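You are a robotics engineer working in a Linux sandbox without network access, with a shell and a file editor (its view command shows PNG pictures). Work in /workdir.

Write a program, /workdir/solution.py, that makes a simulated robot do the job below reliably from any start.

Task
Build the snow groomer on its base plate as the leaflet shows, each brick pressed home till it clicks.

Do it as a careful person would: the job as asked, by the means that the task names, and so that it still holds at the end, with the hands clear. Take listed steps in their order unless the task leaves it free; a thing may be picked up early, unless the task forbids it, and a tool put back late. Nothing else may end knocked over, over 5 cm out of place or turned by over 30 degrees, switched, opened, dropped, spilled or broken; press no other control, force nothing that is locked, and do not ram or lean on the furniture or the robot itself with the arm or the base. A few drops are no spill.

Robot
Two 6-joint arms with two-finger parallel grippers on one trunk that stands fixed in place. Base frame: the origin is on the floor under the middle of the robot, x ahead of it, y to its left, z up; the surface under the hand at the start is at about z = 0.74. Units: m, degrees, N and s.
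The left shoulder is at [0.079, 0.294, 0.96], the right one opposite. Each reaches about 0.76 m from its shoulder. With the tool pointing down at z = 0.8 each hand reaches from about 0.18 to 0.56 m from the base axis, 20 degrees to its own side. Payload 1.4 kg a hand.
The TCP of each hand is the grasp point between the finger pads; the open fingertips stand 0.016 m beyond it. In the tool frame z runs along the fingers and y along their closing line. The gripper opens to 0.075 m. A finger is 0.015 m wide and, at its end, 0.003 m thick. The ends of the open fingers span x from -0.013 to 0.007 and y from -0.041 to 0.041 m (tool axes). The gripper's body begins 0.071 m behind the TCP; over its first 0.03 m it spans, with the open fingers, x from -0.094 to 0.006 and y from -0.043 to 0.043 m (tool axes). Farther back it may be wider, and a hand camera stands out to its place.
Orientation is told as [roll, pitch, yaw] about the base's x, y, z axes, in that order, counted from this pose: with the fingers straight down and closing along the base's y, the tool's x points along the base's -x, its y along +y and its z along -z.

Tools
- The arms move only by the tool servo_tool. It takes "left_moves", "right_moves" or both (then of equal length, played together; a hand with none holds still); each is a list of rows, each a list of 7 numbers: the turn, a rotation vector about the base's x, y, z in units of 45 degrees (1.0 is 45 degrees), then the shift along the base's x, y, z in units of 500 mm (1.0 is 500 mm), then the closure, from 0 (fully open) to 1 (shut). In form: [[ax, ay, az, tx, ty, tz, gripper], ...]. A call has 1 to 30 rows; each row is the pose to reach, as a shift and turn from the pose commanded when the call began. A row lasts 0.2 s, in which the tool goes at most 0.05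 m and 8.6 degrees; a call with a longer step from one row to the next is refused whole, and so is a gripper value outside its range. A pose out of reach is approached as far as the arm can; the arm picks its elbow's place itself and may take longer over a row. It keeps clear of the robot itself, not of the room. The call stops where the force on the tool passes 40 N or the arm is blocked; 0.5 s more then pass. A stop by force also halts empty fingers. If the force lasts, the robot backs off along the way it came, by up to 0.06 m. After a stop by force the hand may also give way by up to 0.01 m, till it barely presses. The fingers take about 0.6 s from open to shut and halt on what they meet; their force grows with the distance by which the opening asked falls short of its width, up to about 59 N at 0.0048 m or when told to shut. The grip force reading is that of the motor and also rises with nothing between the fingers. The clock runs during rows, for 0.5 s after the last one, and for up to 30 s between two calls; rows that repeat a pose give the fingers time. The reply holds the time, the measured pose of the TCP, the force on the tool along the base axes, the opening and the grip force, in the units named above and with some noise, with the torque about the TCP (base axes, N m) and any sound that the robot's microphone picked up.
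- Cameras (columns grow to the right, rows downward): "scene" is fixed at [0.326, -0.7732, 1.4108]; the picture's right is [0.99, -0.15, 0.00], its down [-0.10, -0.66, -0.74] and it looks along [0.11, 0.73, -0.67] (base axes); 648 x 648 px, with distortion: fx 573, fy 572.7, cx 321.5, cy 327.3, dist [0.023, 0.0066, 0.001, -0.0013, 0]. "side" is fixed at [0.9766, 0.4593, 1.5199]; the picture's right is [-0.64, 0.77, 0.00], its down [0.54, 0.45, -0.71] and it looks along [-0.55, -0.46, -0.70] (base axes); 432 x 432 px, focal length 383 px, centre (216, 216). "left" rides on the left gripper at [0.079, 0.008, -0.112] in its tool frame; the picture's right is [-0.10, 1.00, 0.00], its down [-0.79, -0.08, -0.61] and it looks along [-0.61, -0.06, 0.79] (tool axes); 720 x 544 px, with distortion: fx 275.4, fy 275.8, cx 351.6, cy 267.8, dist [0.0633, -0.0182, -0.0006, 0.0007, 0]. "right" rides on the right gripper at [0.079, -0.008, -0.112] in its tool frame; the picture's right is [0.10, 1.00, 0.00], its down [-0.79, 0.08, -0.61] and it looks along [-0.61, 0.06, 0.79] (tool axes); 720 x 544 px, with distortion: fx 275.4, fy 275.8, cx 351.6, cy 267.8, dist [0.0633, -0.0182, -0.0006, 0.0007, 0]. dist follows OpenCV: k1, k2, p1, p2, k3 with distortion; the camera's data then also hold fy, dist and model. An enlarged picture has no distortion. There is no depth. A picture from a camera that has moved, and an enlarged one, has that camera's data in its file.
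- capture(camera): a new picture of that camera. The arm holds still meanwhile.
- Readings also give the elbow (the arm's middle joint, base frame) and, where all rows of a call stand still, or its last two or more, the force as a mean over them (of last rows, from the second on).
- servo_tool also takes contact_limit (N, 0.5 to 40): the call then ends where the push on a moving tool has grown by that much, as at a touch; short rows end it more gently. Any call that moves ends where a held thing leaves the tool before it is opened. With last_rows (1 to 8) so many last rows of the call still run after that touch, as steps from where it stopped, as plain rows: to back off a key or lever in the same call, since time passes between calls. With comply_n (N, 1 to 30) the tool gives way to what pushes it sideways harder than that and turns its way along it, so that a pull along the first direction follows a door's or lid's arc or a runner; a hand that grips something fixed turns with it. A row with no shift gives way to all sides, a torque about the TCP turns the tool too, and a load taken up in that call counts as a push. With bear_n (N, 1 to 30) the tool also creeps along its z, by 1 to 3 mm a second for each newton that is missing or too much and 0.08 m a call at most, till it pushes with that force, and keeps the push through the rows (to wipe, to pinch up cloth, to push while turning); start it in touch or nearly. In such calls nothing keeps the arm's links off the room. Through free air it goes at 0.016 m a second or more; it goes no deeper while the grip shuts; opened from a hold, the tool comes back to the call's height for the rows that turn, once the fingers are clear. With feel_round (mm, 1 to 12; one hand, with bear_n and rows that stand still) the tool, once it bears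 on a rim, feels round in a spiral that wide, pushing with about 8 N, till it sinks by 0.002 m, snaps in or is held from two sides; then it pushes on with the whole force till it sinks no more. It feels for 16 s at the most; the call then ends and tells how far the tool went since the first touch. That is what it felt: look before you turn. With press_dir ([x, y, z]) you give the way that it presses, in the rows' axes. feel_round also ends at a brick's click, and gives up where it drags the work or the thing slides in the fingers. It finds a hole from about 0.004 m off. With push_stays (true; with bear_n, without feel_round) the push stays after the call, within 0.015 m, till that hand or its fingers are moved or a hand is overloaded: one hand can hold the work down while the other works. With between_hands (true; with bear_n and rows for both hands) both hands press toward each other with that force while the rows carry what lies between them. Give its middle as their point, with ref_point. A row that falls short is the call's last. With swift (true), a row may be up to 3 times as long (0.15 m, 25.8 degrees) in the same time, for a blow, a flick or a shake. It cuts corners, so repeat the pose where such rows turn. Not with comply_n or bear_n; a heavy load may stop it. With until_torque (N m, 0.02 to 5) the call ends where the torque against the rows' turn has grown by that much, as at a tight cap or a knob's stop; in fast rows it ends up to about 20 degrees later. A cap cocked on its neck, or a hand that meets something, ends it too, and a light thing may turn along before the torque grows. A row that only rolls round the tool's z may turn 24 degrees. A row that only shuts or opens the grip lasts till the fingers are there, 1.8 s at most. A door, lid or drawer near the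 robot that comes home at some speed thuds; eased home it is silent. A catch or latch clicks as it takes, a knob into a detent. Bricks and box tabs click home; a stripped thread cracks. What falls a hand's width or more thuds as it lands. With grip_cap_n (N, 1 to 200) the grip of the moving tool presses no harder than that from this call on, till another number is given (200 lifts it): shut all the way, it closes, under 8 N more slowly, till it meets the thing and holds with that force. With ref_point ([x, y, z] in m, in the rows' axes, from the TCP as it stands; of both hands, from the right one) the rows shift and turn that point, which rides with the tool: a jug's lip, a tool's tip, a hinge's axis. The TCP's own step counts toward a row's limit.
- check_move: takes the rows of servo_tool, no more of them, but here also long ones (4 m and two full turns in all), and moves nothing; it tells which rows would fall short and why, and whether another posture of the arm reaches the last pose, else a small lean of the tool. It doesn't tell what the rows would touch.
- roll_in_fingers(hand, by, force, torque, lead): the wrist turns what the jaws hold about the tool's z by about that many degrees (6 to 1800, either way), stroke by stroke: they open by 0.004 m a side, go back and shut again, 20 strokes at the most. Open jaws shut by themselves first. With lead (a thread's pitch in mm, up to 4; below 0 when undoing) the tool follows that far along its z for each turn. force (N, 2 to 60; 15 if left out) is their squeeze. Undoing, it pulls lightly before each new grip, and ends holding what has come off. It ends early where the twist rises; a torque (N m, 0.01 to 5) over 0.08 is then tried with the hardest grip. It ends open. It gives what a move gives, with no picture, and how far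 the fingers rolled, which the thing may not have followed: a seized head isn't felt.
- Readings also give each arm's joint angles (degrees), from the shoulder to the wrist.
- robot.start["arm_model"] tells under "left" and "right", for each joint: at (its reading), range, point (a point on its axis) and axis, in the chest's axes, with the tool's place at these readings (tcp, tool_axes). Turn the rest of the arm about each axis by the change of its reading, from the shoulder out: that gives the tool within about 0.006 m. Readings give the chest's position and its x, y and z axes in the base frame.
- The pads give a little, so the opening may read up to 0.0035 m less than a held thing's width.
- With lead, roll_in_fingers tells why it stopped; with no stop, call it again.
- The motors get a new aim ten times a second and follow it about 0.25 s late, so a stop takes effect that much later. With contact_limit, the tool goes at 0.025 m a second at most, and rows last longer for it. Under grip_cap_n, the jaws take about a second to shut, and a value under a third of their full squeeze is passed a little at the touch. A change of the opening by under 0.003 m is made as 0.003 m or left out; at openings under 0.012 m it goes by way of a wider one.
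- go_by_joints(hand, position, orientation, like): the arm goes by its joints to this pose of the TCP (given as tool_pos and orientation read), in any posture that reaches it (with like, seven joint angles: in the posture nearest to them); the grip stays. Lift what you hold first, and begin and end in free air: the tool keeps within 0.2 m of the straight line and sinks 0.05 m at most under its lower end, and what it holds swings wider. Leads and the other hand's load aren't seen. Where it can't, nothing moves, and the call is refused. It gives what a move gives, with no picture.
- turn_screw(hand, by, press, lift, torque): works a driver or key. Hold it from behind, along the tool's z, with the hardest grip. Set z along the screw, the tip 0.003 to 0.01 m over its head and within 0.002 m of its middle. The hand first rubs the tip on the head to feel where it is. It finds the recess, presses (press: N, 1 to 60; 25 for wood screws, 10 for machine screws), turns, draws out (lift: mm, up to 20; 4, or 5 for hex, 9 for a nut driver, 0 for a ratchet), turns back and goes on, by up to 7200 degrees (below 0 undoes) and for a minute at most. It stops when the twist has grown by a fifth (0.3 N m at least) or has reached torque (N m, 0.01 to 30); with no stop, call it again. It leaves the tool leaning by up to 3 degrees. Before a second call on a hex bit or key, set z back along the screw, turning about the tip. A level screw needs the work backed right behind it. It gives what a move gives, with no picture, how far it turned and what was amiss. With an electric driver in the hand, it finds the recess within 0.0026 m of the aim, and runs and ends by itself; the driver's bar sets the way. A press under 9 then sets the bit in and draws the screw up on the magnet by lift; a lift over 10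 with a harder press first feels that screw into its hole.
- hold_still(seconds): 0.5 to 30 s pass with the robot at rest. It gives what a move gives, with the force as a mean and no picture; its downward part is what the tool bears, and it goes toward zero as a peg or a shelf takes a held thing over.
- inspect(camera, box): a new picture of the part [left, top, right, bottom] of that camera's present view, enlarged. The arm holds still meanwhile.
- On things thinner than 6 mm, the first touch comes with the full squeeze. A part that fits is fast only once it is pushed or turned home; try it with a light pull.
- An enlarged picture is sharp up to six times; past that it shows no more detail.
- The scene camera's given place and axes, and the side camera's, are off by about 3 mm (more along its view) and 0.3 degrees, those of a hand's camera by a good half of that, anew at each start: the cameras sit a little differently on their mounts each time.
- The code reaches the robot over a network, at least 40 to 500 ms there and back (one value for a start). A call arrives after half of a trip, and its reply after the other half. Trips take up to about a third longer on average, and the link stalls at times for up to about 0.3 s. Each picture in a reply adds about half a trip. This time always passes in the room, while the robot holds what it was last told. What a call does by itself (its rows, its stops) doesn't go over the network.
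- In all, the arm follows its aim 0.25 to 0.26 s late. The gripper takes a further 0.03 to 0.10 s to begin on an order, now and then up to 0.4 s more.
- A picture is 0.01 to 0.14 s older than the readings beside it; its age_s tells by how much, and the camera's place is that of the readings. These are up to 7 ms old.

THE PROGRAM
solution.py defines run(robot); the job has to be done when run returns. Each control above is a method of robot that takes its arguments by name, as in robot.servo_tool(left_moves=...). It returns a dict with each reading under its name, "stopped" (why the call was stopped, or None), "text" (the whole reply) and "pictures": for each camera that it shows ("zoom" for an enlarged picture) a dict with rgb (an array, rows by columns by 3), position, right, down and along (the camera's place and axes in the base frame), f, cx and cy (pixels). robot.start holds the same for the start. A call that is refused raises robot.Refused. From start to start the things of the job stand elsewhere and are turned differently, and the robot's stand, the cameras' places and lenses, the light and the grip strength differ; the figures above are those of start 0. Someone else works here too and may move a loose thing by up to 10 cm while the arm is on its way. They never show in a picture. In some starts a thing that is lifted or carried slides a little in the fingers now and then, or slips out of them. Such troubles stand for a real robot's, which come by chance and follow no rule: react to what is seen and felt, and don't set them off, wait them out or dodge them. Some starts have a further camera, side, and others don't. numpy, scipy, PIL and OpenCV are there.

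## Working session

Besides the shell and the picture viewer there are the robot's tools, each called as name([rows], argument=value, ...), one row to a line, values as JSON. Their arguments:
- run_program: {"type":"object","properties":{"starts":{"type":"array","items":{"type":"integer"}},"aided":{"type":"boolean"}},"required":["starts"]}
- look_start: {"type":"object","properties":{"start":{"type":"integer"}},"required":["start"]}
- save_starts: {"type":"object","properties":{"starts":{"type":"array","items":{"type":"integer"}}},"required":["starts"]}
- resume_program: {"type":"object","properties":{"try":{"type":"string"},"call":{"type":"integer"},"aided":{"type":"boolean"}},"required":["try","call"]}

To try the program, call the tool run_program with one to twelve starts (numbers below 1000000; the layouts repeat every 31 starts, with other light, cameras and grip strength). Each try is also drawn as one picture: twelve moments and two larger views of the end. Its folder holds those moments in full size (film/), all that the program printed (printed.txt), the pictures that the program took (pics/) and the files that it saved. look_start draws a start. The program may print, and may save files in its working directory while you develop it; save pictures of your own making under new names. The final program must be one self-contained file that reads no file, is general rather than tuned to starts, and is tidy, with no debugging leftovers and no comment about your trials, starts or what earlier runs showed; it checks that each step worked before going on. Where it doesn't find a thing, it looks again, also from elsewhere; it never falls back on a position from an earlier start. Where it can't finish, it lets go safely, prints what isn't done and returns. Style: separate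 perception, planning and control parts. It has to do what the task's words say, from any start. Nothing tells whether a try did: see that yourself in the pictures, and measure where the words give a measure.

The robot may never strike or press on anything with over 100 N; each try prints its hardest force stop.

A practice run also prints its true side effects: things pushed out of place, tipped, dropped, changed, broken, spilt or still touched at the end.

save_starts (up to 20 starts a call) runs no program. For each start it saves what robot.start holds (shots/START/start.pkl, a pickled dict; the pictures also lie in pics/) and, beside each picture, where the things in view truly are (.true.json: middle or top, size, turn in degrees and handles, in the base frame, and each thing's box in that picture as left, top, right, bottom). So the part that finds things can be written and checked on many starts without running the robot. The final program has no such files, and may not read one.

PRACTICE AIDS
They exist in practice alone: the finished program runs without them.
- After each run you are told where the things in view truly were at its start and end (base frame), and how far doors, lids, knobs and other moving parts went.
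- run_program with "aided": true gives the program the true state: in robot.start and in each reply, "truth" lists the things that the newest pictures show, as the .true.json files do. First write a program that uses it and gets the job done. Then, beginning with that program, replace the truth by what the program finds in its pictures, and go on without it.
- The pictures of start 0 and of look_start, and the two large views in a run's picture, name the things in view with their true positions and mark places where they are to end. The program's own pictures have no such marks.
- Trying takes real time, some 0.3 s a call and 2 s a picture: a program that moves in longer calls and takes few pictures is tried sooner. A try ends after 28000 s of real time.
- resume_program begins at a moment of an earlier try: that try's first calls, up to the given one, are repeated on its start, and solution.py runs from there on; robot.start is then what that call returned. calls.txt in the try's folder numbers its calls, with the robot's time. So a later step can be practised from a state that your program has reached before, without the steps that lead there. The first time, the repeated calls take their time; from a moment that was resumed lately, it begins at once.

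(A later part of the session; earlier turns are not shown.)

```bash
cd /workdir; cat src/g_grasps.py
```

```text
# ======================================================================================
# Planning: how to hold a brick
# ======================================================================================

TILTS = (-30, -20, -10, 0, 10, 20, 30, 35, 40, 45, 50, 55)
PAD = box_points((-0.0075, 0, TIP - 0.03), (0.007, 0, TIP), 0.001)
STUD_PAIR = PITCH + 2 * STUD_RADIUS


@dataclass(eq=False)
class Grasp:
    pose: np.ndarray            # the tool in the brick's frame once the fingers are shut
    approach: np.ndarray        # the same before they shut; a brick that is taken askew turns in them
    width: float
    opening: float
    cost: float
    pressing: float             # the further cost of pressing the brick home with it
    touch: bool                 # the fingertips are set down on a face before they shut

    @property
    def bearing(self):
        return tuple(np.round(self.approach[:3, :3], 2).flat)

    @property
    def release(self):
        return min(self.opening, self.width + 0.006)


def finger_pose(tilt, low, top):
    """The tool with its lowest corner at `low` and the part of its pads below `top` centred on the origin."""
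    rotation = tool_rotation(0, np.radians(tilt))
    pad = PAD @ rotation.T
    z = low - pad[:, 2].min()
    return frame((-pad[pad[:, 2] + z <= top, 0].mean(), 0, z), rotation)


def make_grasp(heading, place, tilt, low, top, width, spare, cost, pressing, touch, skew=0):
    centre, fingers = upright(0, 0, 0, heading) @ frame((*place, 0)), finger_pose(tilt, low, top)
    opening = min(OPEN, width / np.cos(skew) + 0.02 * abs(np.tan(skew)) + spare)
    pressing += 0.5 * (tilt / 10) ** 2 + 3 * (abs(tilt) > 20) if abs(tilt) <= 30 else np.inf
    return Grasp(centre @ fingers, centre @ upright(0, 0, 0, skew) @ fingers, width, opening,
                 cost + (tilt / 40) ** 2, pressing, touch)


def far_grasps(shape, heading, length, width, top):
    """Grasps for a brick at the end of the arm's reach: by its near end, or askew."""
    cost, least = 0.5 * (width > 0.05) + (top < shape.height), 0.003 if top > LIP else 0.0015
    tall = top > LIP and (shape.form != "slope" or np.cos(heading) > 0.5)
    for tilt, low in [(45, least), (50, least), (53, least)] + ([(56, 0.009)] if tall else []):
        tips = apply(finger_pose(tilt, low, top), PAD)
        ahead = tips[tips[:, 2] <= top, 0].max()
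        end = 0.006 if shape.form == "round" else 0.012 - length / 2
        yield make_grasp(heading, (end - ahead, 0), tilt, low, top, width, 0.02, cost + 1.2, np.inf, False)
        for skew in np.radians([-30, -15, 15, 30]) if width < 0.05 and shape.form != "round" else ():
            along = min(0, end + width / 2 * abs(np.tan(skew)) + 0.003 - ahead)
            yield make_grasp(heading, (along, 0), tilt, low, top, width, 0.014, cost + 2 + 4 * abs(skew), np.inf, False, skew)


def side_grasps(shape):
    for heading in np.arange(0, 2 * np.pi - 0.01, np.pi / (6 if shape.form == "round" else 2)):
        lengthwise = abs(np.cos(heading)) > 0.5
        length, width = 2 * (shape.half if lengthwise else shape.half[::-1])
        top = LIP if shape.form == "slope" and not lengthwise else shape.height
        if width > OPEN - 0.008:
            continue
        ends = [0] + [side * (length / 2 - 0.012) for side in (-1, 1) if length > 0.05]
        for tilt, low, along, spare in itertools.product(TILTS, (0.004, 0.0085) if top > LIP else (0.0015,), ends, (0.02, 0.01)):
            cost = 0.4 * (spare < 0.015) + 0.5 * (width > 0.05) + 0.2 * (low > 0.005) + 20 * abs(along) + (top < shape.height)
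            pressing = np.inf if along or top < shape.height else 0
            yield make_grasp(heading, (along, 0), tilt, low, top, width, spare, cost, pressing, False)
        yield from far_grasps(shape, heading, length, width, top)


def stud_grasps(shape):
    """Grasps across two rows of studs: upright fingers span two studs of each row, tilted ones take one."""
    for heading in np.arange(4) * np.pi / 2:
        studs = np.round(apply(upright(0, 0, 0, -heading), shape.studs)[:, :2], 4)
        columns, rows = np.unique(studs[:, 0]), np.unique(studs[:, 1])
        for tilt in TILTS:
            stops = columns if abs(tilt) > 10 else (columns[1:] + columns[:-1]) / 2
            for place in itertools.product(stops, (rows[1:] + rows[:-1]) / 2):
                off = np.linalg.norm(place)
                if shape is BASE_PLATE or off < 0.02:
                    yield make_grasp(heading, place, tilt, shape.height, shape.height + STUD_HEIGHT, STUD_PAIR, 0.004,
                                     1.5 + 10 * off + 2 * (len(rows) > 2), 0 if off < 0.001 else np.inf, True)


@functools.lru_cache(None)
def grasps_of(shape):
    found = list(side_grasps(shape)) + list(stud_grasps(shape) if shape in (BASE_PLATE, RED_2X6, RED_PLATE) else ())
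    return [grasp for grasp in found if apply(grasp.pose, HAND)[:, 2].min() > 0.008]


@functools.lru_cache(None)
def pokes_at(seat):
    """Ways to press on a built brick with shut fingertips, in the plate's frame: a list for each spot, the middle first."""
    shape, top = seat.shape, seat.shape.height + STUD_HEIGHT
    x, rows = shape.studs[:, 0].mean(), np.unique(shape.studs[:, 1])
    pokes = [make_grasp(heading, (0, 0), tilt, top, top + 0.002, 0, 0, (tilt / 20) ** 2, 0, True)
             for heading in np.arange(8) * np.pi / 4 for tilt in TILTS if -10 <= tilt <= 35]
    spots = [seat.pose @ frame((x, y, 0)) for y in [0] + [row for row in sorted(rows, key=abs) if abs(row) > PITCH]]
    return [[replace(poke, pose=spot @ poke.pose, approach=spot @ poke.pose) for poke in pokes] for spot in spots]


def reach_margin(arm, poses):
    """How far these poses, and those a little over them, are from the ends of the arm's reach."""
    return np.minimum(arm.margin(poses), arm.margin(raised(poses, 0.04)))


def reach_cost(arm, poses):
    margin = reach_margin(arm, poses)
    return np.where(margin > 3.5, (np.maximum(18 - margin, 0) / 8) ** 2, np.inf)


def spare_room(blocks, pose, grasp, opening):
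    """For each thing, how much more room it leaves the hand than that needs; the need grows away from the tips."""
    points = hand_points(grasp.width, opening)
    need = 0.001 + 0.05 * (TIP - points[:, 2:])
    room = blocks.room(apply(raised(pose, 0.0015 * grasp.touch), points)) - need
    return room.min(0).reshape(-1, 2).min(1)


def crowding(spare):
    return float(((0.01 - spare.clip(0, 0.01)) / 0.01).max(initial=0) ** 2) * 2


@functools.lru_cache(None)
def built_before(seat):
    return Blocks(alone(BASE_PLATE) + [(s.shape, s.pose) for s in LEAFLET[:LEAFLET.index(seat)]])


@functools.lru_cache(None)
def seat_grasps(seat):
    """The grasps that can press a brick home at this seat, as (grasp, the brick's place on the plate, cost)."""
    found = []
    for grasp in grasps_of(seat.shape):
        for place in seat.pose @ seat.shape.turns if np.isfinite(grasp.pressing) else ():
            spare = spare_room(built_before(seat), place @ grasp.pose, grasp, grasp.release).min()
            if spare > 0:
                found.append((grasp, place, grasp.pressing + 0.7 * (1 - min(spare / 0.002, 1))))
    return found


def one_per_bearing(options, bearing, cost):
    """The cheapest of the options for each bearing, cheapest first."""
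    best = {}
    for option in sorted(options, key=cost):
        best.setdefault(bearing(option), option)
    return list(best.values())


# ======================================================================================
# Planning: what to do next
# ======================================================================================

RELAY = 3.0     # the cost of setting a brick down and taking it up again


@dataclass
class Hold:
    """A way to take a thing; the bricks in `blockers` have to be moved first."""
    cost: float
    arm: ArmModel
    grasp: Grasp
    blockers: list = field(default_factory=list)


@dataclass
class Step:
    """Take the brick to the goal: a pose on the table or, with a seat, on the plate. With no brick, drag the plate."""
    cost: float
    hold: Hold
    brick: Brick
    goal: np.ndarray
    seat: Seat = None


def cheapest(steps):
    return min(filter(None, steps), key=lambda step: step.cost, default=None)


def plate_path(start, goal, count):
    """Poses from the start to one goal or to each of a stack of them."""
    goal = np.asarray(goal)[..., None, :, :]
    share = np.linspace(0, 1, count)
    yaw = yaw_of(start) + share * wrap(np.arctan2(goal[..., 1, 0], goal[..., 0, 0]) - yaw_of(start))
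    return level_poses(start[:3, 3] + share[:, None] * (goal - start)[..., :3, 3], yaw)


def level_poses(positions, yaws):
    positions, yaws = np.broadcast_arrays(positions, np.asarray(yaws)[..., None])
    poses = np.zeros(positions.shape[:-1] + (4, 4))
    poses[..., 0, 0] = poses[..., 1, 1] = np.cos(yaws[..., 0])
    poses[..., 1, 0], poses[..., 0, 1] = np.sin(yaws[..., 0]), -np.sin(yaws[..., 0])
    poses[..., :3, 3], poses[..., 2, 2], poses[..., 3, 3] = positions, 1, 1
    return poses


def carried(poses, points):
    """The points as they lie for each pose of a stack."""
    return points @ np.swapaxes(poses[..., :3, :3], -1, -2) + poses[..., None, :3, 3]


class Planner:
    """Chooses the next step: bring the plate within reach, clear a brick away, bring one nearer or build it in."""

    YAWS = np.radians(np.arange(0, 360, 15))

    def __init__(self, arms, world):
        self.arms, self.world = arms, world
        self.site = None        # where the plate is to be dragged
        self.arrived = False    # it has been there
        self.shunned = {}       # further costs of bearings that failed, by (arm, shape, bearing)
        self.bad_spots = NO_POINTS    # where a brick couldn't be set down

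    def shun(self, step):
        key = (step.hold.arm, step.brick and step.brick.shape, step.hold.grasp.bearing)
        self.shunned[key] = self.shunned.get(key, 0) + 1.0

    def next_step(self):
        """The next step, or None if there is no way on."""
        step = None
        if self.site is not None and (self.at_site() or not self.arrived):
            step = self.step_for_site()
        if step is None:
            self.site, self.arrived = self.choose_site(), False
            step = None if self.site is None else self.step_for_site()
        return step

    def at_site(self):
        return (gap(self.site, self.world.plate) < (0.015, 0.15)).all()

    def step_for_site(self):
        world = self.world
        for brick in world.loose:
            if brick.astray:
                return self.unblocked(self.clear(brick))
        if not self.at_site():
            return self.toward_site()
        self.site, self.arrived = world.plate, True
        seat = world.to_build()[0]
        steps = [self.fetch(brick, seat) for brick in world.loose if brick.shape is seat.shape]
        return self.unblocked(cheapest(steps))

    def spots(self, step):
        axes = [np.arange(low, high, step) for low, high in WORK_AREA.T]
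        return np.stack(np.meshgrid(*axes, [self.world.table], indexing="ij"), -1).reshape(-1, 3)

    def distance(self, points):
        """From the nearest arm's base."""
        return np.min([np.linalg.norm(points[..., :2] - arm.base, axis=-1) for arm in self.arms], axis=0)

    # ---- the plate

    def building_cost(self, plates):
        total = np.zeros(len(plates))
        for seat in self.world.to_build():
            alive, best = np.flatnonzero(np.isfinite(total)), np.full(len(plates), np.inf)
            options = [option for option in seat_grasps(seat) if np.allclose(option[1], seat.pose)]
            for grasp, place, cost in one_per_bearing(options, lambda o: o[0].bearing, lambda o: o[0].cost + o[2]):
                for arm in self.arms:
                    near = alive[(np.linalg.norm(plates[alive, :2, 3] - arm.base, axis=1) < 0.62)
                                 & (best[alive] > grasp.cost + cost)]
                    best[near] = np.minimum(best[near], grasp.cost + cost + reach_cost(arm, plates[near] @ place @ grasp.pose))
            total += best
        return total

    def in_the_way(self, sites):
        """For each site, which loose bricks the plate would come too near on its way there."""
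        paths, found = plate_path(self.world.plate, sites, 7), []
        for brick in self.world.loose:
            points = apply(brick.pose, brick.shape.corners[::1 + 3 * (brick.shape.form == "round")])
            local = (np.r_[points, [points.mean(0)]] - paths[..., None, :3, 3]) @ paths[..., :3, :3]
            apart = np.linalg.norm((abs(local[..., :2]) - BASE_PLATE.half).clip(0), axis=-1).min(-1)
            found.append(apart.min(-1) < np.minimum(0.02, apart[..., 0] - 0.003))
        return np.array(found, bool).reshape(-1, len(sites)).T

    def choose_site(self):
        """The pose of the plate that weighs easy building best against the work of getting it there."""
        plate, spots = self.world.plate, self.spots(0.02)
        spots = spots[(np.linalg.norm(spots - plate[:3, 3], axis=1) < 0.35) & (self.distance(spots) < 0.56)
                      & (self.world.mat.depth(spots) > BASE_PLATE.half[1])]
        sites = level_poses(spots[:, None], self.YAWS).reshape(-1, 4, 4)
        sites = sites[abs(wrap(np.arctan2(sites[:, 1, 0], sites[:, 0, 0]) - yaw_of(plate))) < np.radians(95)]
        depth = self.world.mat.depth(carried(plate_path(plate, sites, 7), footing(BASE_PLATE)[::8])).min(-1)
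        sites = np.r_[[plate], sites[(depth[:, -1] > 0.012) & (depth.min(1) >= np.minimum(0.01, depth[:, 0] - 0.004))]]
        swing = np.linalg.norm((sites - plate)[:, :3, 0], axis=1)
        cost = 10 * np.linalg.norm((sites - plate)[:, :3, 3], axis=1) + swing + 0.6 * RELAY * self.in_the_way(sites).sum(1)
        cost[1:] += RELAY
        ends = [np.eye(4)] + [upright(0, 0, 0, np.pi)] * (not self.world.built)
        costs = np.array([cost + self.building_cost(sites @ end) for end in ends])
        end, index = np.unravel_index(costs.argmin(), costs.shape)
        self.world.plate = plate @ ends[end]
        return sites[index] @ ends[end] if np.isfinite(costs.min()) else None

    def swept(self):
        """Points that the plate will pass over."""
        points = box_points((*-BASE_PLATE.half, 0), (*BASE_PLATE.half, 0), 0.025)
        return carried(plate_path(self.world.plate, self.site, 7), points).reshape(-1, 3)

    def toward_site(self):
        world = self.world
        bricks = list(itertools.compress(world.loose, self.in_the_way(self.site[None])[0]))
        if bricks:
            return self.unblocked(cheapest(map(self.clear, bricks)))
        path, grasps, options = plate_path(world.plate, self.site, 9), grasps_of(BASE_PLATE), []
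        for arm in self.arms:
            costs = np.maximum.accumulate(reach_cost(arm, path @ np.array([g.pose for g in grasps])[:, None]), axis=1)
            for grasp, cost in zip(grasps, costs):
                last = np.isfinite(cost).sum() - 1
                if last > 1:
                    options.append((cost[last] + grasp.cost + 3 * (len(path) - 1 - last)
                                    + self.shunned.get((arm, None, grasp.bearing), 0), arm, grasp, last))
        built, loose = Blocks(world.model()[1:]), Blocks(world.bricks())
        for cost, arm, grasp, last in sorted(options, key=lambda option: option[0]):
            if spare_room(built, grasp.pose, grasp, grasp.opening).min(initial=1) > 0.003 and all(
                    spare_room(loose, pose @ grasp.pose, grasp, grasp.opening).min(initial=1) > 0.003 for pose in path[:last + 1]):
                return Step(cost, Hold(cost, arm, grasp), None, path[last])

    # ---- the bricks

    def obstacles(self, brick):
        """Blocks for all other things, and a function that turns the room among them into a cost and blockers."""
        blocks, others = Blocks(self.world.things(brick)), [b for b in self.world.loose if b is not brick]
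        fixed = len(self.world.model())

        def judge(pose, grasp, opening, among=slice(None)):
            spare = spare_room(blocks, pose, grasp, opening)
            blockers = list(itertools.compress(others, spare[fixed:] < 0.001))
            if spare[:fixed][among].min(initial=1) < 0:
                return np.inf, []
            return crowding(np.r_[spare[:fixed][among], spare[fixed:]]) + 1.5 * RELAY * len(blockers), blockers

        return blocks, judge

    def holds(self, brick):
        grasps, judge, found = grasps_of(brick.shape), self.obstacles(brick)[1], []
        poses = brick.pose @ np.array([grasp.approach for grasp in grasps])
        for arm in self.arms:
            for grasp, pose, cost in zip(grasps, poses, reach_cost(arm, poses)):
                if np.isfinite(cost):
                    more, blockers = judge(pose, grasp, grasp.opening)
                    cost += more + grasp.cost + self.shunned.get((arm, brick.shape, grasp.bearing), 0)
                    found += [Hold(cost, arm, grasp, blockers)] * bool(np.isfinite(cost))
        return found

    def seatings(self, seat):
        """The ways to press a brick home with the plate at its site: (cost, place) by (arm, grasp)."""
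        options, found = seat_grasps(seat), {}
        poses = self.site @ np.array([place @ grasp.pose for grasp, place, _ in options])
        for arm in self.arms:
            for (grasp, place, cost), more in zip(options, reach_cost(arm, poses)):
                if cost + more < found.get((arm, grasp), [np.inf])[0]:
                    found[arm, grasp] = cost + more, place
        return found

    def fetch(self, brick, seat):
        """The brick's next step on its way to the seat."""
        holds, seatings, steps = self.holds(brick), self.seatings(seat), []
        judge = self.obstacles(brick)[1]
        for hold in holds:
            if (hold.arm, hold.grasp) in seatings:
                cost, place = seatings[hold.arm, hold.grasp]
                more, blockers = judge(self.site @ place @ hold.grasp.pose, hold.grasp, hold.grasp.release, slice(0))
                both = Hold(hold.cost, hold.arm, hold.grasp, hold.blockers + blockers)
                steps.append(Step(hold.cost + cost + more, both, brick, place, seat))
        if min([step.cost for step in steps], default=np.inf) > RELAY:
            steps.append(self.relay(brick, holds, seatings, NO_POINTS))
        return cheapest(steps)

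    def clear(self, brick, keep_out=NO_POINTS, holds=None):
        """A step that takes the brick off the plate's way and the given points, to where it is handy later."""
        seat = next(seat for seat in self.world.to_build() if seat.shape is brick.shape)
        return self.relay(brick, holds or self.holds(brick), self.seatings(seat), keep_out, haste=0.3)

    def unblocked(self, step, keep_out=NO_POINTS, depth=3):
        """The step itself, or one that moves a brick that is in its way."""
        if not step or not step.hold.blockers:
            return step
        grasp, poses = step.hold.grasp, [step.brick.pose] + ([self.site @ step.goal] if step.seat else [])
        points = np.vstack([apply(pose @ grasp.approach, hand_points(grasp.width, grasp.opening)) for pose in poses])
        keep_out = np.r_[keep_out, points[points[:, 2] < self.world.table + 0.045]]
        steps = [self.clear(brick, keep_out) for brick in step.hold.blockers] if depth else []
        return self.unblocked(cheapest(steps), keep_out, depth - 1)

    def free_spots(self, brick, blocks, keep_out):
        """Spots on the mat with room for the brick, and what their crowding costs."""
        spots = self.spots(0.02)
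        spots = spots[(self.world.mat.depth(spots) > brick.shape.radius + 0.012) & (self.distance(spots) < 0.6)]
        taken = np.r_[keep_out, self.bad_spots, self.swept()]
        apart = np.minimum(blocks.beside(spots).min(1),
                           np.linalg.norm(spots[:, None, :2] - taken[:, :2], axis=2).min(1) - 0.015) - brick.shape.radius
        free = apart > 0.012
        return spots[free], 2 * (1 - np.minimum(apart[free] / 0.045, 1)) ** 2

    def relay(self, brick, holds, seatings, keep_out, haste=1.0):
        """The best step that sets the brick down elsewhere; `haste` weighs how handy it then lies for its seat."""
        blocks, judge = self.obstacles(brick)
        spots, crowded = self.free_spots(brick, blocks, keep_out)
        poses = level_poses(spots[:, None], self.YAWS).reshape(-1, 4, 4)
        finals = one_per_bearing(seatings, lambda key: (key[0], key[1].bearing), lambda key: seatings[key][0] + key[1].cost)
        if not len(poses) or not finals:
            return None
        onward = 2.5 * RELAY + 40 * np.maximum(np.linalg.norm(poses[:, :2, 3] - finals[0][0].base, axis=1) - 0.42, 0)
        after = np.full(len(poses), -1)
        for index, (arm, grasp) in enumerate(finals[:40]):
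            least = seatings[arm, grasp][0] + grasp.cost
            near = np.flatnonzero((np.linalg.norm(poses[:, :2, 3] - arm.base, axis=1) < 0.62) & (onward > least))
            cost = least + reach_cost(arm, poses[near] @ grasp.pose)
            after[near[cost < onward[near]]] = index
            onward[near] = np.minimum(onward[near], cost)
        base = RELAY + haste * onward + np.repeat(crowded, len(self.YAWS)) + 2 * np.linalg.norm((poses - brick.pose)[:, :2, 3], axis=1)
        best = None
        for hold in one_per_bearing(holds, lambda h: (h.arm, h.grasp.bearing), lambda h: h.cost)[:30]:
            near = np.flatnonzero((np.linalg.norm(poses[:, :2, 3] - hold.arm.base, axis=1) < 0.62)
                                  & (base + hold.cost < (best.cost if best else np.inf)))
            costs = base[near] + hold.cost + reach_cost(hold.arm, poses[near] @ hold.grasp.pose)
            for cost, index in sorted(zip(costs, near))[:40]:
                if cost >= (best.cost if best else np.inf):
                    break
                more, blockers = judge(poses[index] @ hold.grasp.pose, hold.grasp, hold.grasp.opening)
                if after[index] >= 0:
                    grasp = finals[after[index]][1]
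                    more += haste * judge(poses[index] @ grasp.pose, grasp, grasp.opening)[0]
                if not blockers and cost + more < (best.cost if best else np.inf):
                    best = Step(cost + more, hold, brick, poses[index])
        return best

    def set_aside(self, brick, hold):
        """A step that sets down the brick that is in a hand."""
        if self.site is None:
            self.site = self.choose_site()
        return None if self.site is None else self.clear(brick, holds=[hold])

    def tamps(self, seat):
        """For each free spot on a built brick, the best way to press there with shut fingertips."""
        blocks, plate, found = Blocks(self.world.things(seat)), self.world.plate, []
        for pokes in pokes_at(seat):
            free = [poke for poke in pokes if spare_room(blocks, plate @ poke.pose, poke, 0).min() > 0]
            holds = [Hold(poke.cost + reach_cost(arm, plate @ poke.pose), arm, poke) for poke in free for arm in self.arms]
            found.append(cheapest(hold for hold in holds if np.isfinite(hold.cost)))
        return list(filter(None, found))
```

```bash
cd /workdir; cat src/i_work.py
```

```text
# ======================================================================================
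# Control: taking, setting down and pressing home
# ======================================================================================

FIRM, HARD = (18, 30), (36, 46)     # steps of a push, N; the robot's own limit cuts the last one short


@dataclass
class Load:
    brick: Brick
    grasp: Grasp
    held: np.ndarray        # the brick's pose in the tool's frame
    score: float = 1.0
    seen: bool = True


class Hand(Arm):
    """An arm with its skills. Each looks before it acts, checks the outcome and raises Mishap if that is wrong."""

    def __init__(self, link, name, world):
        super().__init__(link, name)
        self.world, self.load, self.parked = world, None, False

    def hold(self, load):
        self.load, self.world.in_hand = load, load and load.brick

    def mounted(self, view):
        view = super().mounted(view)
        if self.load:
            view.hand_mask |= covered(view, [(self.load.brick.shape, view.tool @ self.load.held)], 0.003)
        return view

    # ---- getting about

    def checked(self, reply):
        if self.load and ("left the tool" in reply["text"] or self.opening < self.load.grasp.width - 0.006):
            brick = self.load.brick
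            brick.pose = self.pose @ self.load.held
            self.world.dropped.append(brick)
            self.hold(None)
            raise Mishap(f"the {brick.shape} slipped out of the {self}")
        return reply

    def go(self, goal, over=0.012):
        """Goes up, across and down to the goal, clear of all known things."""
        points = hand_points(0.03, OPEN)
        if self.load:
            points = np.r_[points, apply(self.load.held, footing(self.load.brick.shape))]
        self.parked = False
        poses = route(self.model, self.pose, goal, points, self.world, over)
        if self.checked(self.move(*poses, row_shift=0.026 if self.load else self.ROW_SHIFT))["stopped"]:
            raise Mishap(f"the {self} was stopped on its way")

    def park(self):
        if not self.parked:
            self.go(stance(self.model, 25 * np.sign(self.model.base[1]), 0.24, 0.26, 15), 0.04)
            self.parked = True

    def rise(self, height):
        """Goes straight up. What is left of a push takes up part of the way, so it goes on till it is there."""
        goal = within_reach(self.model, raised(self.pose, height))
        for _ in range(5):
            self.checked(self.move(goal, row_shift=0.015))
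            if (goal - self.pose)[2, 3] < 0.003:
                break

    def ease(self, point):
        """Takes a push through that point off, down to a light touch."""
        for _ in range(4):
            self.checked(self.press(max(2.5, self.force[2] - 24), point))
            if self.force[2] < 5.5:
                break

    def lower(self, goal, short):
        """Goes down to the goal gently; tells whether something held it up by more than `short`."""
        for limit in (10, 18):
            if not self.checked(self.move(goal, row_shift=0.005, contact_limit=limit))["stopped"] or self.force[2] > 6:
                break
        return (self.pose - goal)[2, 3] > short

    # ---- taking

    def aim(self, pose, grasp, locate):
        """Hovers over a thing till a look confirms where it is; returns its pose as this hand sees it."""
        over = 0.016 if grasp.touch else 0.028
        self.set_opening(grasp.opening)
        self.go(raised(pose @ grasp.approach, over + 0.008))
        for span in (0.016, 0.005, 0.004):
            pose = locate(pose, span)
            if reach_margin(self.model, pose @ grasp.approach) < 0.5:
                raise OutOfReach(f"the {self} doesn't reach far enough")
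            hover = raised(pose @ grasp.approach, over)
            if span < 0.01 and np.linalg.norm((hover - self.pose)[:2, 3]) < 0.003:
                break
            self.move(hover)
        return pose

    def straddle(self, pose, grasp, locate):
        """Sets the fingertips down on the face beside two rows of studs; returns the thing's pose then."""
        target = pose @ grasp.approach
        self.move(raised(target, -0.0025), row_shift=0.005)
        for _ in range(6):
            pose = locate(pose, 0.004)
            target = pose @ grasp.approach
            miss = (self.pose - target)[:3, 3]
            if miss[2] < 0.0012 and abs(miss @ target[:3, 1]) < 0.0022 and np.linalg.norm(miss[:2]) < 0.003:
                return pose
            target = shifted(target, miss * [0.3, 0.3, 0])
            self.move(raised(self.pose, 0.01), raised(target, 0.01), raised(target, -0.0025), row_shift=0.005)
        self.rise(0.03)
        raise Mishap(f"the {self} doesn't get its fingertips down beside the studs")

    def take(self, pose, grasp, locate):
        """Shuts the fingers on a thing that `locate` finds near this pose; returns its pose in the tool's frame."""
        pose = self.aim(pose, grasp, locate)
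        if grasp.touch:
            pose = self.straddle(pose, grasp, locate)
        elif self.lower(pose @ grasp.approach, 0.0045):
            self.rise(0.03)
            raise Mishap(f"the {self} touched something on its way down")
        self.grip(0)
        width = self.opening
        if not -0.0042 < width - grasp.width < 0.002:
            self.grip(grasp.opening)
            self.rise(0.035)
            raise Mishap(f"the {self} shut at {width * 1000:.0f} mm instead of {grasp.width * 1000:.0f} mm")
        held = inv(self.pose) @ pose @ grasp.approach @ inv(grasp.pose)
        held[1, 3] = inv(grasp.pose)[1, 3]
        return held

    def locate_brick(self, brick, pose, span):
        """Looks for a loose brick within `span` of this pose; returns its pose as this hand sees it."""
        world, shape = self.world, brick.shape
        view = self.look(apply(pose, shape.outline * (1 + (span + 0.004) / shape.half.min() * np.r_[1, 1, 0])), 150)
        pose, score = fit_near(view, shape, pose, span, world.things(brick))
        if score < 0.45:
            world.loose.remove(brick)
            raise Mishap(f"the {shape} isn't where it was")
        world.place(brick, pose)
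        return pose

    def pick(self, brick, grasp):
        held = self.take(brick.pose, grasp, functools.partial(self.locate_brick, brick))
        self.world.loose.remove(brick)
        self.hold(Load(brick, grasp, held))
        self.rise(0.03)
        self.measure_load()

    def measure_load(self):
        """Measures how the brick sits in the fingers. Only a close view tells its distance well."""
        load = self.load
        view = self.look(apply(self.pose @ load.held, load.brick.shape.outline * 1.3))
        held, score = fit_held(view, load.brick.shape, load.held, load.score)
        load.seen = score > 0.35
        if load.seen:
            load.held, load.score = held, score

    def look_at_load(self, more):
        """A view of the brick in the fingers and of further points; it is measured anew if it has slid."""
        load = self.load
        view = self.look(np.r_[apply(self.pose @ load.held, load.brick.shape.outline * 1.3), more], 150)
        if not (load.seen and sits_as_before(view, load.brick.shape, load.held)):
            self.measure_load()
        return view

    # ---- setting down

    def let_go(self, opening):
        """Opens while it still pushes lightly, so that the fingers don't prise up what they held."""
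        self.hold(None)
        self.grip(opening)
        if self.opening < opening - 0.002:
            self.grip(self.opening)         # fingers that strain against studs would lift the plate
        self.rise(0.042)

    def put_down(self):
        load = self.load
        self.checked(self.bear(4, 7))
        self.world.place(load.brick, self.pose @ load.held)
        self.world.loose.append(load.brick)
        self.let_go(load.grasp.opening)

    def put(self, goal):
        self.go(raised(goal, 0.03) @ inv(self.load.held))
        self.measure_load()
        if self.lower(goal @ inv(self.load.held), 0.01):
            self.rise(0.03)
            raise Mishap(f"something is in the way of the {self.load.brick.shape}")
        self.put_down()

    # ---- the plate

    def locate_plate(self, guesses, span, view=None, others=()):
        world = self.world
        view = view or self.look(apply(guesses[0], BASE_PLATE.corners * 1.2), 300)
        pose, score = fit_model(view, world.model(), guesses, [*others, *world.bricks()], span)
        world.plate_lost = score < (0.5 if span > 0.004 else 0.35)
        if world.plate_lost:
            raise Mishap("the base plate isn't where it was")
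        world.plate = world.level(pose)
        return pose

    def track_plate(self, pose, span):
        return self.locate_plate([pose], 0.6 * span)

    def drag(self, grasp, goal):
        """Slides the plate over the mat by two rows of its studs."""
        world = self.world
        held = self.take(world.plate, grasp, self.track_plate)
        slack = inv(world.plate) @ self.pose @ held
        reply = self.move(*(plate_path(world.plate, goal, 9)[1:] @ slack @ inv(held)), row_shift=0.012)
        world.plate = world.level(self.pose @ held)
        self.ease(self.pose[:3, 3])
        self.let_go(grasp.opening)
        self.locate_plate([world.plate], 0.008)
        if reply["stopped"]:
            raise Mishap("the base plate didn't slide all the way")

    # ---- the model

    @property
    def unclicked(self):
        return len(self.world.built) - self.link.bricks_home

    def tamp(self, poke):
        """Presses on the model with the shut fingertips, harder and harder, till no click is missing."""
        target = self.aim(self.world.plate, poke, self.track_plate) @ poke.pose
        self.move(raised(target, -STUD_HEIGHT - 0.003), row_shift=0.005)
        tips = apply(self.pose, PAD)
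        spot = tips[tips[:, 2] < tips[:, 2].min() + 0.002].mean(0)
        for force in FIRM + HARD:
            if self.unclicked > 0 and gap(self.pose, target)[0] < 0.018:
                self.press(force, spot)
        self.ease(spot)
        self.rise(0.04)

    def check_seat(self, seat):
        """Looks at the model. A brick that hasn't clicked and plainly isn't in its seat counts as loose again."""
        world = self.world
        view = self.look(apply(world.plate, BASE_PLATE.corners * 1.2), 300)
        plate = self.locate_plate([world.plate], 0.009, view)
        others = [(shape, plate @ pose) for shape, pose in world.model(seat)] + world.bricks()
        pose = elsewhere(view, seat.shape, plate @ seat.pose, others)
        if pose is not None:
            world.built.remove(seat)
            world.dropped.append(Brick(seat.shape, pose))
            raise Mishap(f"the {seat.shape} isn't in its seat")


class Insertion:
    """Brings the brick in a hand over its place, lines it up by sight and presses it onto the studs."""

    HOVER = STUD_HEIGHT + 0.003
    NEAR, WIDE = 0.003, 0.009       # how far from where it is thought to be the plate is looked for
    TRIES = 8

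    def __init__(self, hand, seat, place):
        self.hand, self.world, self.seat, self.place = hand, hand.world, seat, place
        self.load, self.plate = hand.load, hand.world.plate
        self.touching = False

    @property
    def clicked(self):
        return self.hand.unclicked < 0

    @property
    def brick(self):
        return self.hand.pose @ self.load.held

    def tool_for(self, shift):
        """The tool's pose with the brick shifted so from its place, in the plate's axes."""
        return self.plate @ shifted(self.place, shift) @ inv(self.load.held)

    def measure(self, span=NEAR, along=False):
        """Looks at brick and plate in one picture; returns the brick's pose from its place.

        With `along`, the plate may have gone along with the brick."""
        reach, rim = (0.045, BASE_PLATE.half) if span == self.NEAR else (0.11, BASE_PLATE.half + 0.02)
        around = (self.place[:2, 3] + box_points((-reach, -reach), (reach, reach))).clip(-rim, rim)
        view = self.hand.look_at_load(apply(self.plate, np.c_[around, [THIN] * len(around)]))
        if not self.load.seen:
            raise Mishap(f"the {self.seat.shape} doesn't show in the {self.hand} as it should")
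        brick, guesses = view.tool @ self.load.held, [self.plate]
        if self.touching and along:     # the arm bends under a push, so the brick tells the plate's height
            guesses = [raised(self.plate, (inv(self.plate @ self.place) @ brick)[2, 3] - STUD_HEIGHT)]
        if along:
            guesses.append(raised(brick, -0.001) @ inv(self.place))
        self.plate = self.hand.locate_plate(guesses, span, view, [(self.seat.shape, brick)])
        return inv(self.plate @ self.place) @ brick

    def measure_anew(self):
        self.measure(self.WIDE, along=True)
        return self.measure()

    def offset(self, error):
        """How far sideways this pose takes the brick's worst socket from its stud."""
        sockets = self.seat.shape.studs * [1, 1, 0]
        return np.linalg.norm((apply(error, sockets) - sockets)[:, :2], axis=1).max()

    def on_studs(self, error):
        return error[2, 3] < 0.0025 and self.offset(error) < 0.0009 or error[2, 3] < 0.0034 and self.offset(error) < 0.0006

    def finger_room(self, opening):
        return spare_room(built_before(self.seat), self.place @ inv(self.load.held), self.load.grasp, opening).min()

    def way_in(self):
        """The shift at which the brick is over its neighbours and clear of their walls."""
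        blocks, foot = built_before(self.seat), apply(raised(self.place, self.HOVER), footing(self.seat.shape))
        asides = sorted(box_points((-0.003, -0.003), (0.003, 0.003), 0.0029), key=np.linalg.norm)
        aside = max(asides, key=lambda a: min(blocks.room(foot + np.r_[a, 0]).min().round(4), 0.0028))
        return np.r_[aside, self.HOVER + max(blocks.lift(foot, 0.012), 0)]

    def approach(self):
        hand, shift = self.hand, self.way_in()
        hand.go(self.tool_for(shift + UP * 0.013))
        self.measure(self.WIDE)
        if self.finger_room(self.load.grasp.release) < -0.0015:
            raise Mishap(f"the {self.seat.shape} sits in the fingers so that they would meet the model")
        for _ in range(3):
            if shift[2] > self.HOVER + 0.004:
                hand.checked(hand.move(self.tool_for(shift + UP * 0.004), row_shift=0.006))
                self.measure()
            if not hand.lower(self.tool_for(np.r_[shift[:2], self.HOVER]), 0.0045):
                return
            hand.rise(0.014)
            self.measure(self.WIDE)
        hand.rise(0.03)
        raise Mishap(f"the {self.seat.shape} touches something on its way in")

    def line_up(self, error):
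        """Brings the brick about over its studs. The joints stick, so a small miss is only partly made up for."""
        hand = self.hand
        for _ in range(6):
            askew = self.offset(frame(rotation=error[:3, :3])) > 0.0004 or tilt_of(error) > np.radians(1.2)
            if self.offset(error) < 0.0011 and not askew:
                break
            goal = self.tool_for(UP * np.clip(error[2, 3], self.HOVER - 0.001, self.HOVER + 0.002))
            if hand.model.margin(goal) < 0:
                raise OutOfReach(f"the {hand} doesn't reach the place of the {self.seat.shape}")
            hand.checked(hand.move(between(hand.pose, goal, 0.75), row_shift=0.006))
            error = self.measure()
        return error

    def land(self, error):
        self.touching = True
        self.hand.checked(self.hand.move(raised(self.hand.pose, -error[2, 3]), row_shift=0.004))

    def push(self, forces):
        for force in forces:
            if not self.clicked:
                self.hand.checked(self.hand.press(force, self.brick[:3, 3]))

    def press_in(self):
        """Presses the brick down where it is; tells whether it went onto its studs."""
        self.push(FIRM)
        if not self.clicked and not self.on_studs(self.measure(along=True)):
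            return False
        self.push(HARD)
        return True

    def feel_in(self):
        """Feels round for the studs; tells whether the brick went onto them."""
        self.push([9])
        self.hand.checked(self.hand.bear(15, 5, feel_round=8))
        return self.clicked or self.offset(self.measure_anew()) < 0.0015 and self.press_in()

    def lift(self):
        """Lifts the brick off the studs' tops and returns its pose from its place."""
        self.hand.ease(self.brick[:3, 3])
        self.hand.rise(0.007)
        self.touching, self.plate = False, self.world.plate
        return self.measure_anew()

    def engage(self):
        """Gets the brick's sockets onto the studs and pushes it down; tells whether that worked."""
        error = self.measure()
        for _ in range(self.TRIES):
            self.land(self.line_up(error))
            if self.press_in() or self.feel_in():
                return True
            error = self.lift()
            if error[2, 3] < 0.0035 and self.offset(error) < 0.002:     # it holds after all, and has lifted the plate
                self.land(raised(error, 0.008))
                self.push(FIRM + HARD)
                return True
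        return False

    def run(self):
        hand, grasp = self.hand, self.load.grasp
        self.approach()
        try:
            engaged = self.engage()
        except Mishap:
            if not (hand.load and self.touching):
                raise
            engaged = True      # it may hold on the studs, and lifting it would lift the plate
            self.push(FIRM)
        if not engaged:
            hand.rise(0.04)
            raise Mishap(f"the {self.seat.shape} doesn't go onto its studs")
        hand.ease(self.brick[:3, 3])
        self.world.plate = self.world.level(self.brick @ inv(self.place))
        hand.let_go(grasp.opening if self.finger_room(grasp.opening) > 0 else grasp.release)
        self.world.built.append(self.seat)
        hand.locate_plate([self.world.plate], 0.009)
```

```bash
cd /workdir; cat src/j_job.py; cat exp/small.py
```

```text
# ======================================================================================
# The job
# ======================================================================================

class Job:
    PATIENCE = 16       # mishaps before it gives up

    def __init__(self, robot):
        link = Link(robot)
        self.world = World()
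        self.hands = [Hand(link, name, self.world) for name in ("right", "left")]
        self.fixed = [Camera(link, name) for name in ("scene", "side") if name in robot.start["pictures"]]
        self.planner = Planner([hand.model for hand in self.hands], self.world)
        self.active = self.hands[0]
        self.given_up = 0       # clicks that are missing in spite of pressing

    def use(self, hand):
        """Gives the table to one hand, or to none."""
        for other in self.hands:
            if other is not hand:
                other.park()
        self.active = hand or self.active
        return hand

    def calibrate(self):
        """Each hand looks at the plate from several postures, which tells where it truly is for given readings."""
        world, sightings = self.world, []

        def sight(hand, pose, wides):
            hand.go(pose, 0.06)
            wides.append(hand.look())
            found = find_plate(hand, wides[-1], world)
            if found:
                plate, view = found
                sightings.append(Sighting(hand.model, view.q, view.read, inv(view.pose) @ plate))
                world.plate = calibrate(sightings)
                world.table = world.plate[2, 3]
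            return found

        views = [camera.lens for camera in self.fixed]
        for hand in self.hands:
            self.use(hand)
            wides, inward = [], -np.sign(hand.model.base[1])
            if not any(sight(hand, stance(hand.model, inward * azimuth, radius, 0.3, 25), wides)
                       for azimuth, radius in ((0, 0.22), (20, 0.3), (35, 0.36), (-15, 0.36))):
                raise Mishap(f"the {hand} finds no base plate")
            for pose in calibration_poses(hand.model, world.plate, 5):
                sight(hand, pose, wides)
            hand.model.tips = find_fingertips(wides, hand.model.mount, hand.opening)
            world.plate = calibrate(sightings)
            hand.model.leeway = np.array([0.03, 0.03, 0.01, 0.02, 0.02, 0.2])
            self.look_round(hand, stance(hand.model, 0, 0.22, 0.32, 22), own_side=True)
            views += map(hand.placed, wides)
        if scatter(sightings, world.plate) > 0.005:
            raise Mishap("the sightings of the base plate don't agree")
        return views

    def compare_shades(self, views):
        """Glare and shadows mislead in any one view, so black, grey and white are told apart over many."""
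        for view in views:
            for brick, shade in shades_in(view, self.world.lookalikes(), self.world.table).items():
                brick.shades.append(shade)
        self.world.name_by_shade()

    def look_round(self, camera, pose=None, own_side=False):
        """Brings the world up to date with what one camera sees."""
        world = self.world
        self.use(None if pose is None else camera)
        if pose is not None:
            camera.go(pose, 0.04)
        wide = camera.look()
        colours = Colours(wide, world.table)
        world.mat.add(wide, colours, world.table)
        if world.plate_lost:
            found = find_plate(camera, wide, world)
            if not found:
                return
            world.plate, world.plate_lost, self.planner.site = world.level(found[0]), False, None
        world.loose[:] = [brick for brick in world.loose if not is_gone(wide, colours, brick.shape, brick.pose)]
        finds = find_bricks(camera, wide, colours, world, lambda spot: not own_side or spot[1] * camera.model.base[1] > -0.005)
        world.add(finds)

    def take_stock(self):
        """Looks from one place after another till the plate and all bricks that are still needed are found."""
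        hands = sorted(self.hands, key=lambda hand: hand is not self.active)
        places = [(hand, stance(hand.model, 0, 0.22, 0.32, 22)) for hand in hands] + [(camera, None) for camera in self.fixed]
        places += [(hand, stance(hand.model, -np.sign(hand.model.base[1]) * azimuth, radius, height, tilt))
                   for radius, height, tilt in ((0.38, 0.24, 35), (0.24, 0.18, 5), (0.48, 0.16, 40))
                   for hand in hands for azimuth in (25, -5, -30)]
        for camera, pose in places:
            self.look_round(camera, pose)
            if not self.world.plate_lost and not self.world.missing():
                return

    def seek_dropped(self):
        """Looks for a brick that got away near where it last was."""
        world, hand = self.world, self.active
        brick = world.dropped.pop()
        hand.set_opening(OPEN)
        hand.rise(0.03)
        view = hand.look(apply(brick.pose, box_points((-0.07, -0.07, -0.04), (0.07, 0.07, 0))), 200)
        find = find_stray(view, brick.shape, brick.pose, world)
        if find:
            world.place(brick, find.pose)
            world.loose.append(brick)

    def hand_for(self, hold):
        return self.use(next(hand for hand in self.hands if hand.model is hold.arm))

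    def carry_out(self, step):
        hand = self.hand_for(step.hold)
        if step.brick is None:
            hand.drag(step.hold.grasp, step.goal)
            return
        hand.pick(step.brick, step.hold.grasp)
        if step.seat:
            Insertion(hand, step.seat, step.goal).run()
        else:
            self.put(hand, step.goal)

    def put(self, hand, goal):
        try:
            hand.put(goal)
        except Mishap:
            if hand.load:
                self.planner.bad_spots = np.r_[self.planner.bad_spots, [goal[:3, 3]]]
            raise

    def set_aside(self, hand):
        load = hand.load
        grasp = replace(load.grasp, pose=inv(load.held), approach=inv(load.held))
        load.brick.pose = self.world.level(hand.pose @ load.held)
        step = self.planner.set_aside(load.brick, Hold(0, hand.model, grasp))
        if not step:
            raise Mishap(f"there is no room for the {load.brick.shape}")
        self.put(self.use(hand), step.goal)

    def press_home(self):
        """Presses on the newest brick and, if one has come loose, on the others too, till no click is missing."""
        built, link = self.world.built, self.active.link
        for seat in built[::-1] if link.pops or self.given_up else built[-1:]:
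            for hold in self.planner.tamps(seat):
                if self.active.unclicked > 0:
                    self.hand_for(hold).tamp(hold.grasp)
            if self.active.unclicked > self.given_up and seat is built[-1]:
                self.active.check_seat(seat)
        self.given_up = max(self.active.unclicked, 0)

    def look_closer(self):
        """Makes sure of where the bricks for the next seat are; from afar they may seem out of reach."""
        for brick in [b for b in self.world.loose if b.shape is self.world.to_build()[0].shape]:
            hand = min(self.hands, key=lambda hand: np.linalg.norm(brick.pose[:2, 3] - hand.model.base))
            x, y = brick.pose[:2, 3] - hand.model.base
            self.use(hand).set_opening(OPEN)
            hand.go(stance(hand.model, np.degrees(np.arctan2(y, x)), np.clip(np.hypot(x, y) - 0.12, 0.25, 0.58), 0.11, 40))
            hand.locate_brick(brick, brick.pose, 0.02)

    def recover(self, doubt):
        """Frees the hands and makes sure of where things are."""
        world = self.world
        if world.plate_lost:
            self.take_stock()
        for hand in self.hands:
            if hand.load:
                self.set_aside(hand)
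        while world.dropped:
            self.seek_dropped()
        if doubt or any(seat.shape in world.missing() for seat in world.to_build()[:1]):
            self.take_stock()

    def plan(self):
        step = self.planner.next_step()
        if step is None:
            self.look_closer()
            step = self.planner.next_step()
        return step

    def build(self):
        world, doubt, mishaps, dead_ends = self.world, False, 0, 0
        for _ in range(150):
            step = None
            try:
                self.recover(doubt)
                doubt = False
                self.given_up = min(self.given_up, max(self.active.unclicked, 0))
                if self.active.unclicked > (self.given_up if world.to_build() else 0):
                    self.press_home()
                if not world.to_build():
                    return
                step = self.plan()
                dead_ends = dead_ends + 1 if step is None else 0
                if step is None:
                    raise Mishap("no way on is seen")
                self.carry_out(step)
            except Mishap as mishap:
                print(mishap)
                doubt, mishaps = not isinstance(mishap, OutOfReach), mishaps + 1
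                if step:
                    self.planner.shun(step)
                if mishaps > self.PATIENCE or dead_ends > 1:
                    return

    def prepare(self):
        for _ in range(3):
            try:
                views = self.calibrate()
                if self.world.missing():
                    self.take_stock()
                self.compare_shades(views)
                return True
            except Mishap as mishap:
                print(mishap)
        return False

    def finish(self):
        """Frees the hands, takes them away and tells what isn't done."""
        for hand in self.hands:
            try:
                if hand.load:
                    hand.lower(raised(hand.pose, self.world.table - (hand.pose @ hand.load.held)[2, 3]), 0)
                    hand.put_down()
                hand.park()
            except Mishap as mishap:
                print(mishap)
        for seat in self.world.to_build():
            print(f"not done: the {seat.shape} of step {seat.step}")
        if self.active.unclicked > 0:
            print(f"not done: {self.active.unclicked} of the bricks on the plate didn't click")

    def run(self):
        if self.prepare():
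            self.build()
        self.finish()


def run(robot):
    Job(robot).run()

LEAFLET_ALL=list(LEAFLET)
def _run(robot):
    job=Job(robot)
    job.prepare()
    LEAFLET[:]=[Seat(2,GREY_ROUND,4,2,0),Seat(2,YELLOW_1X2,7,1.5,0),Seat(2,YELLOW_1X2,7,5.5,0)]
    job.world.missing=lambda: []
    job.planner.clear=lambda brick,keep_out=NO_POINTS,holds=None: job.planner.relay(brick,holds or job.planner.holds(brick),job.planner.seatings(([s for s in LEAFLET if s.shape is brick.shape]+LEAFLET)[0]),keep_out,haste=.3)
    job.build();job.finish()
```

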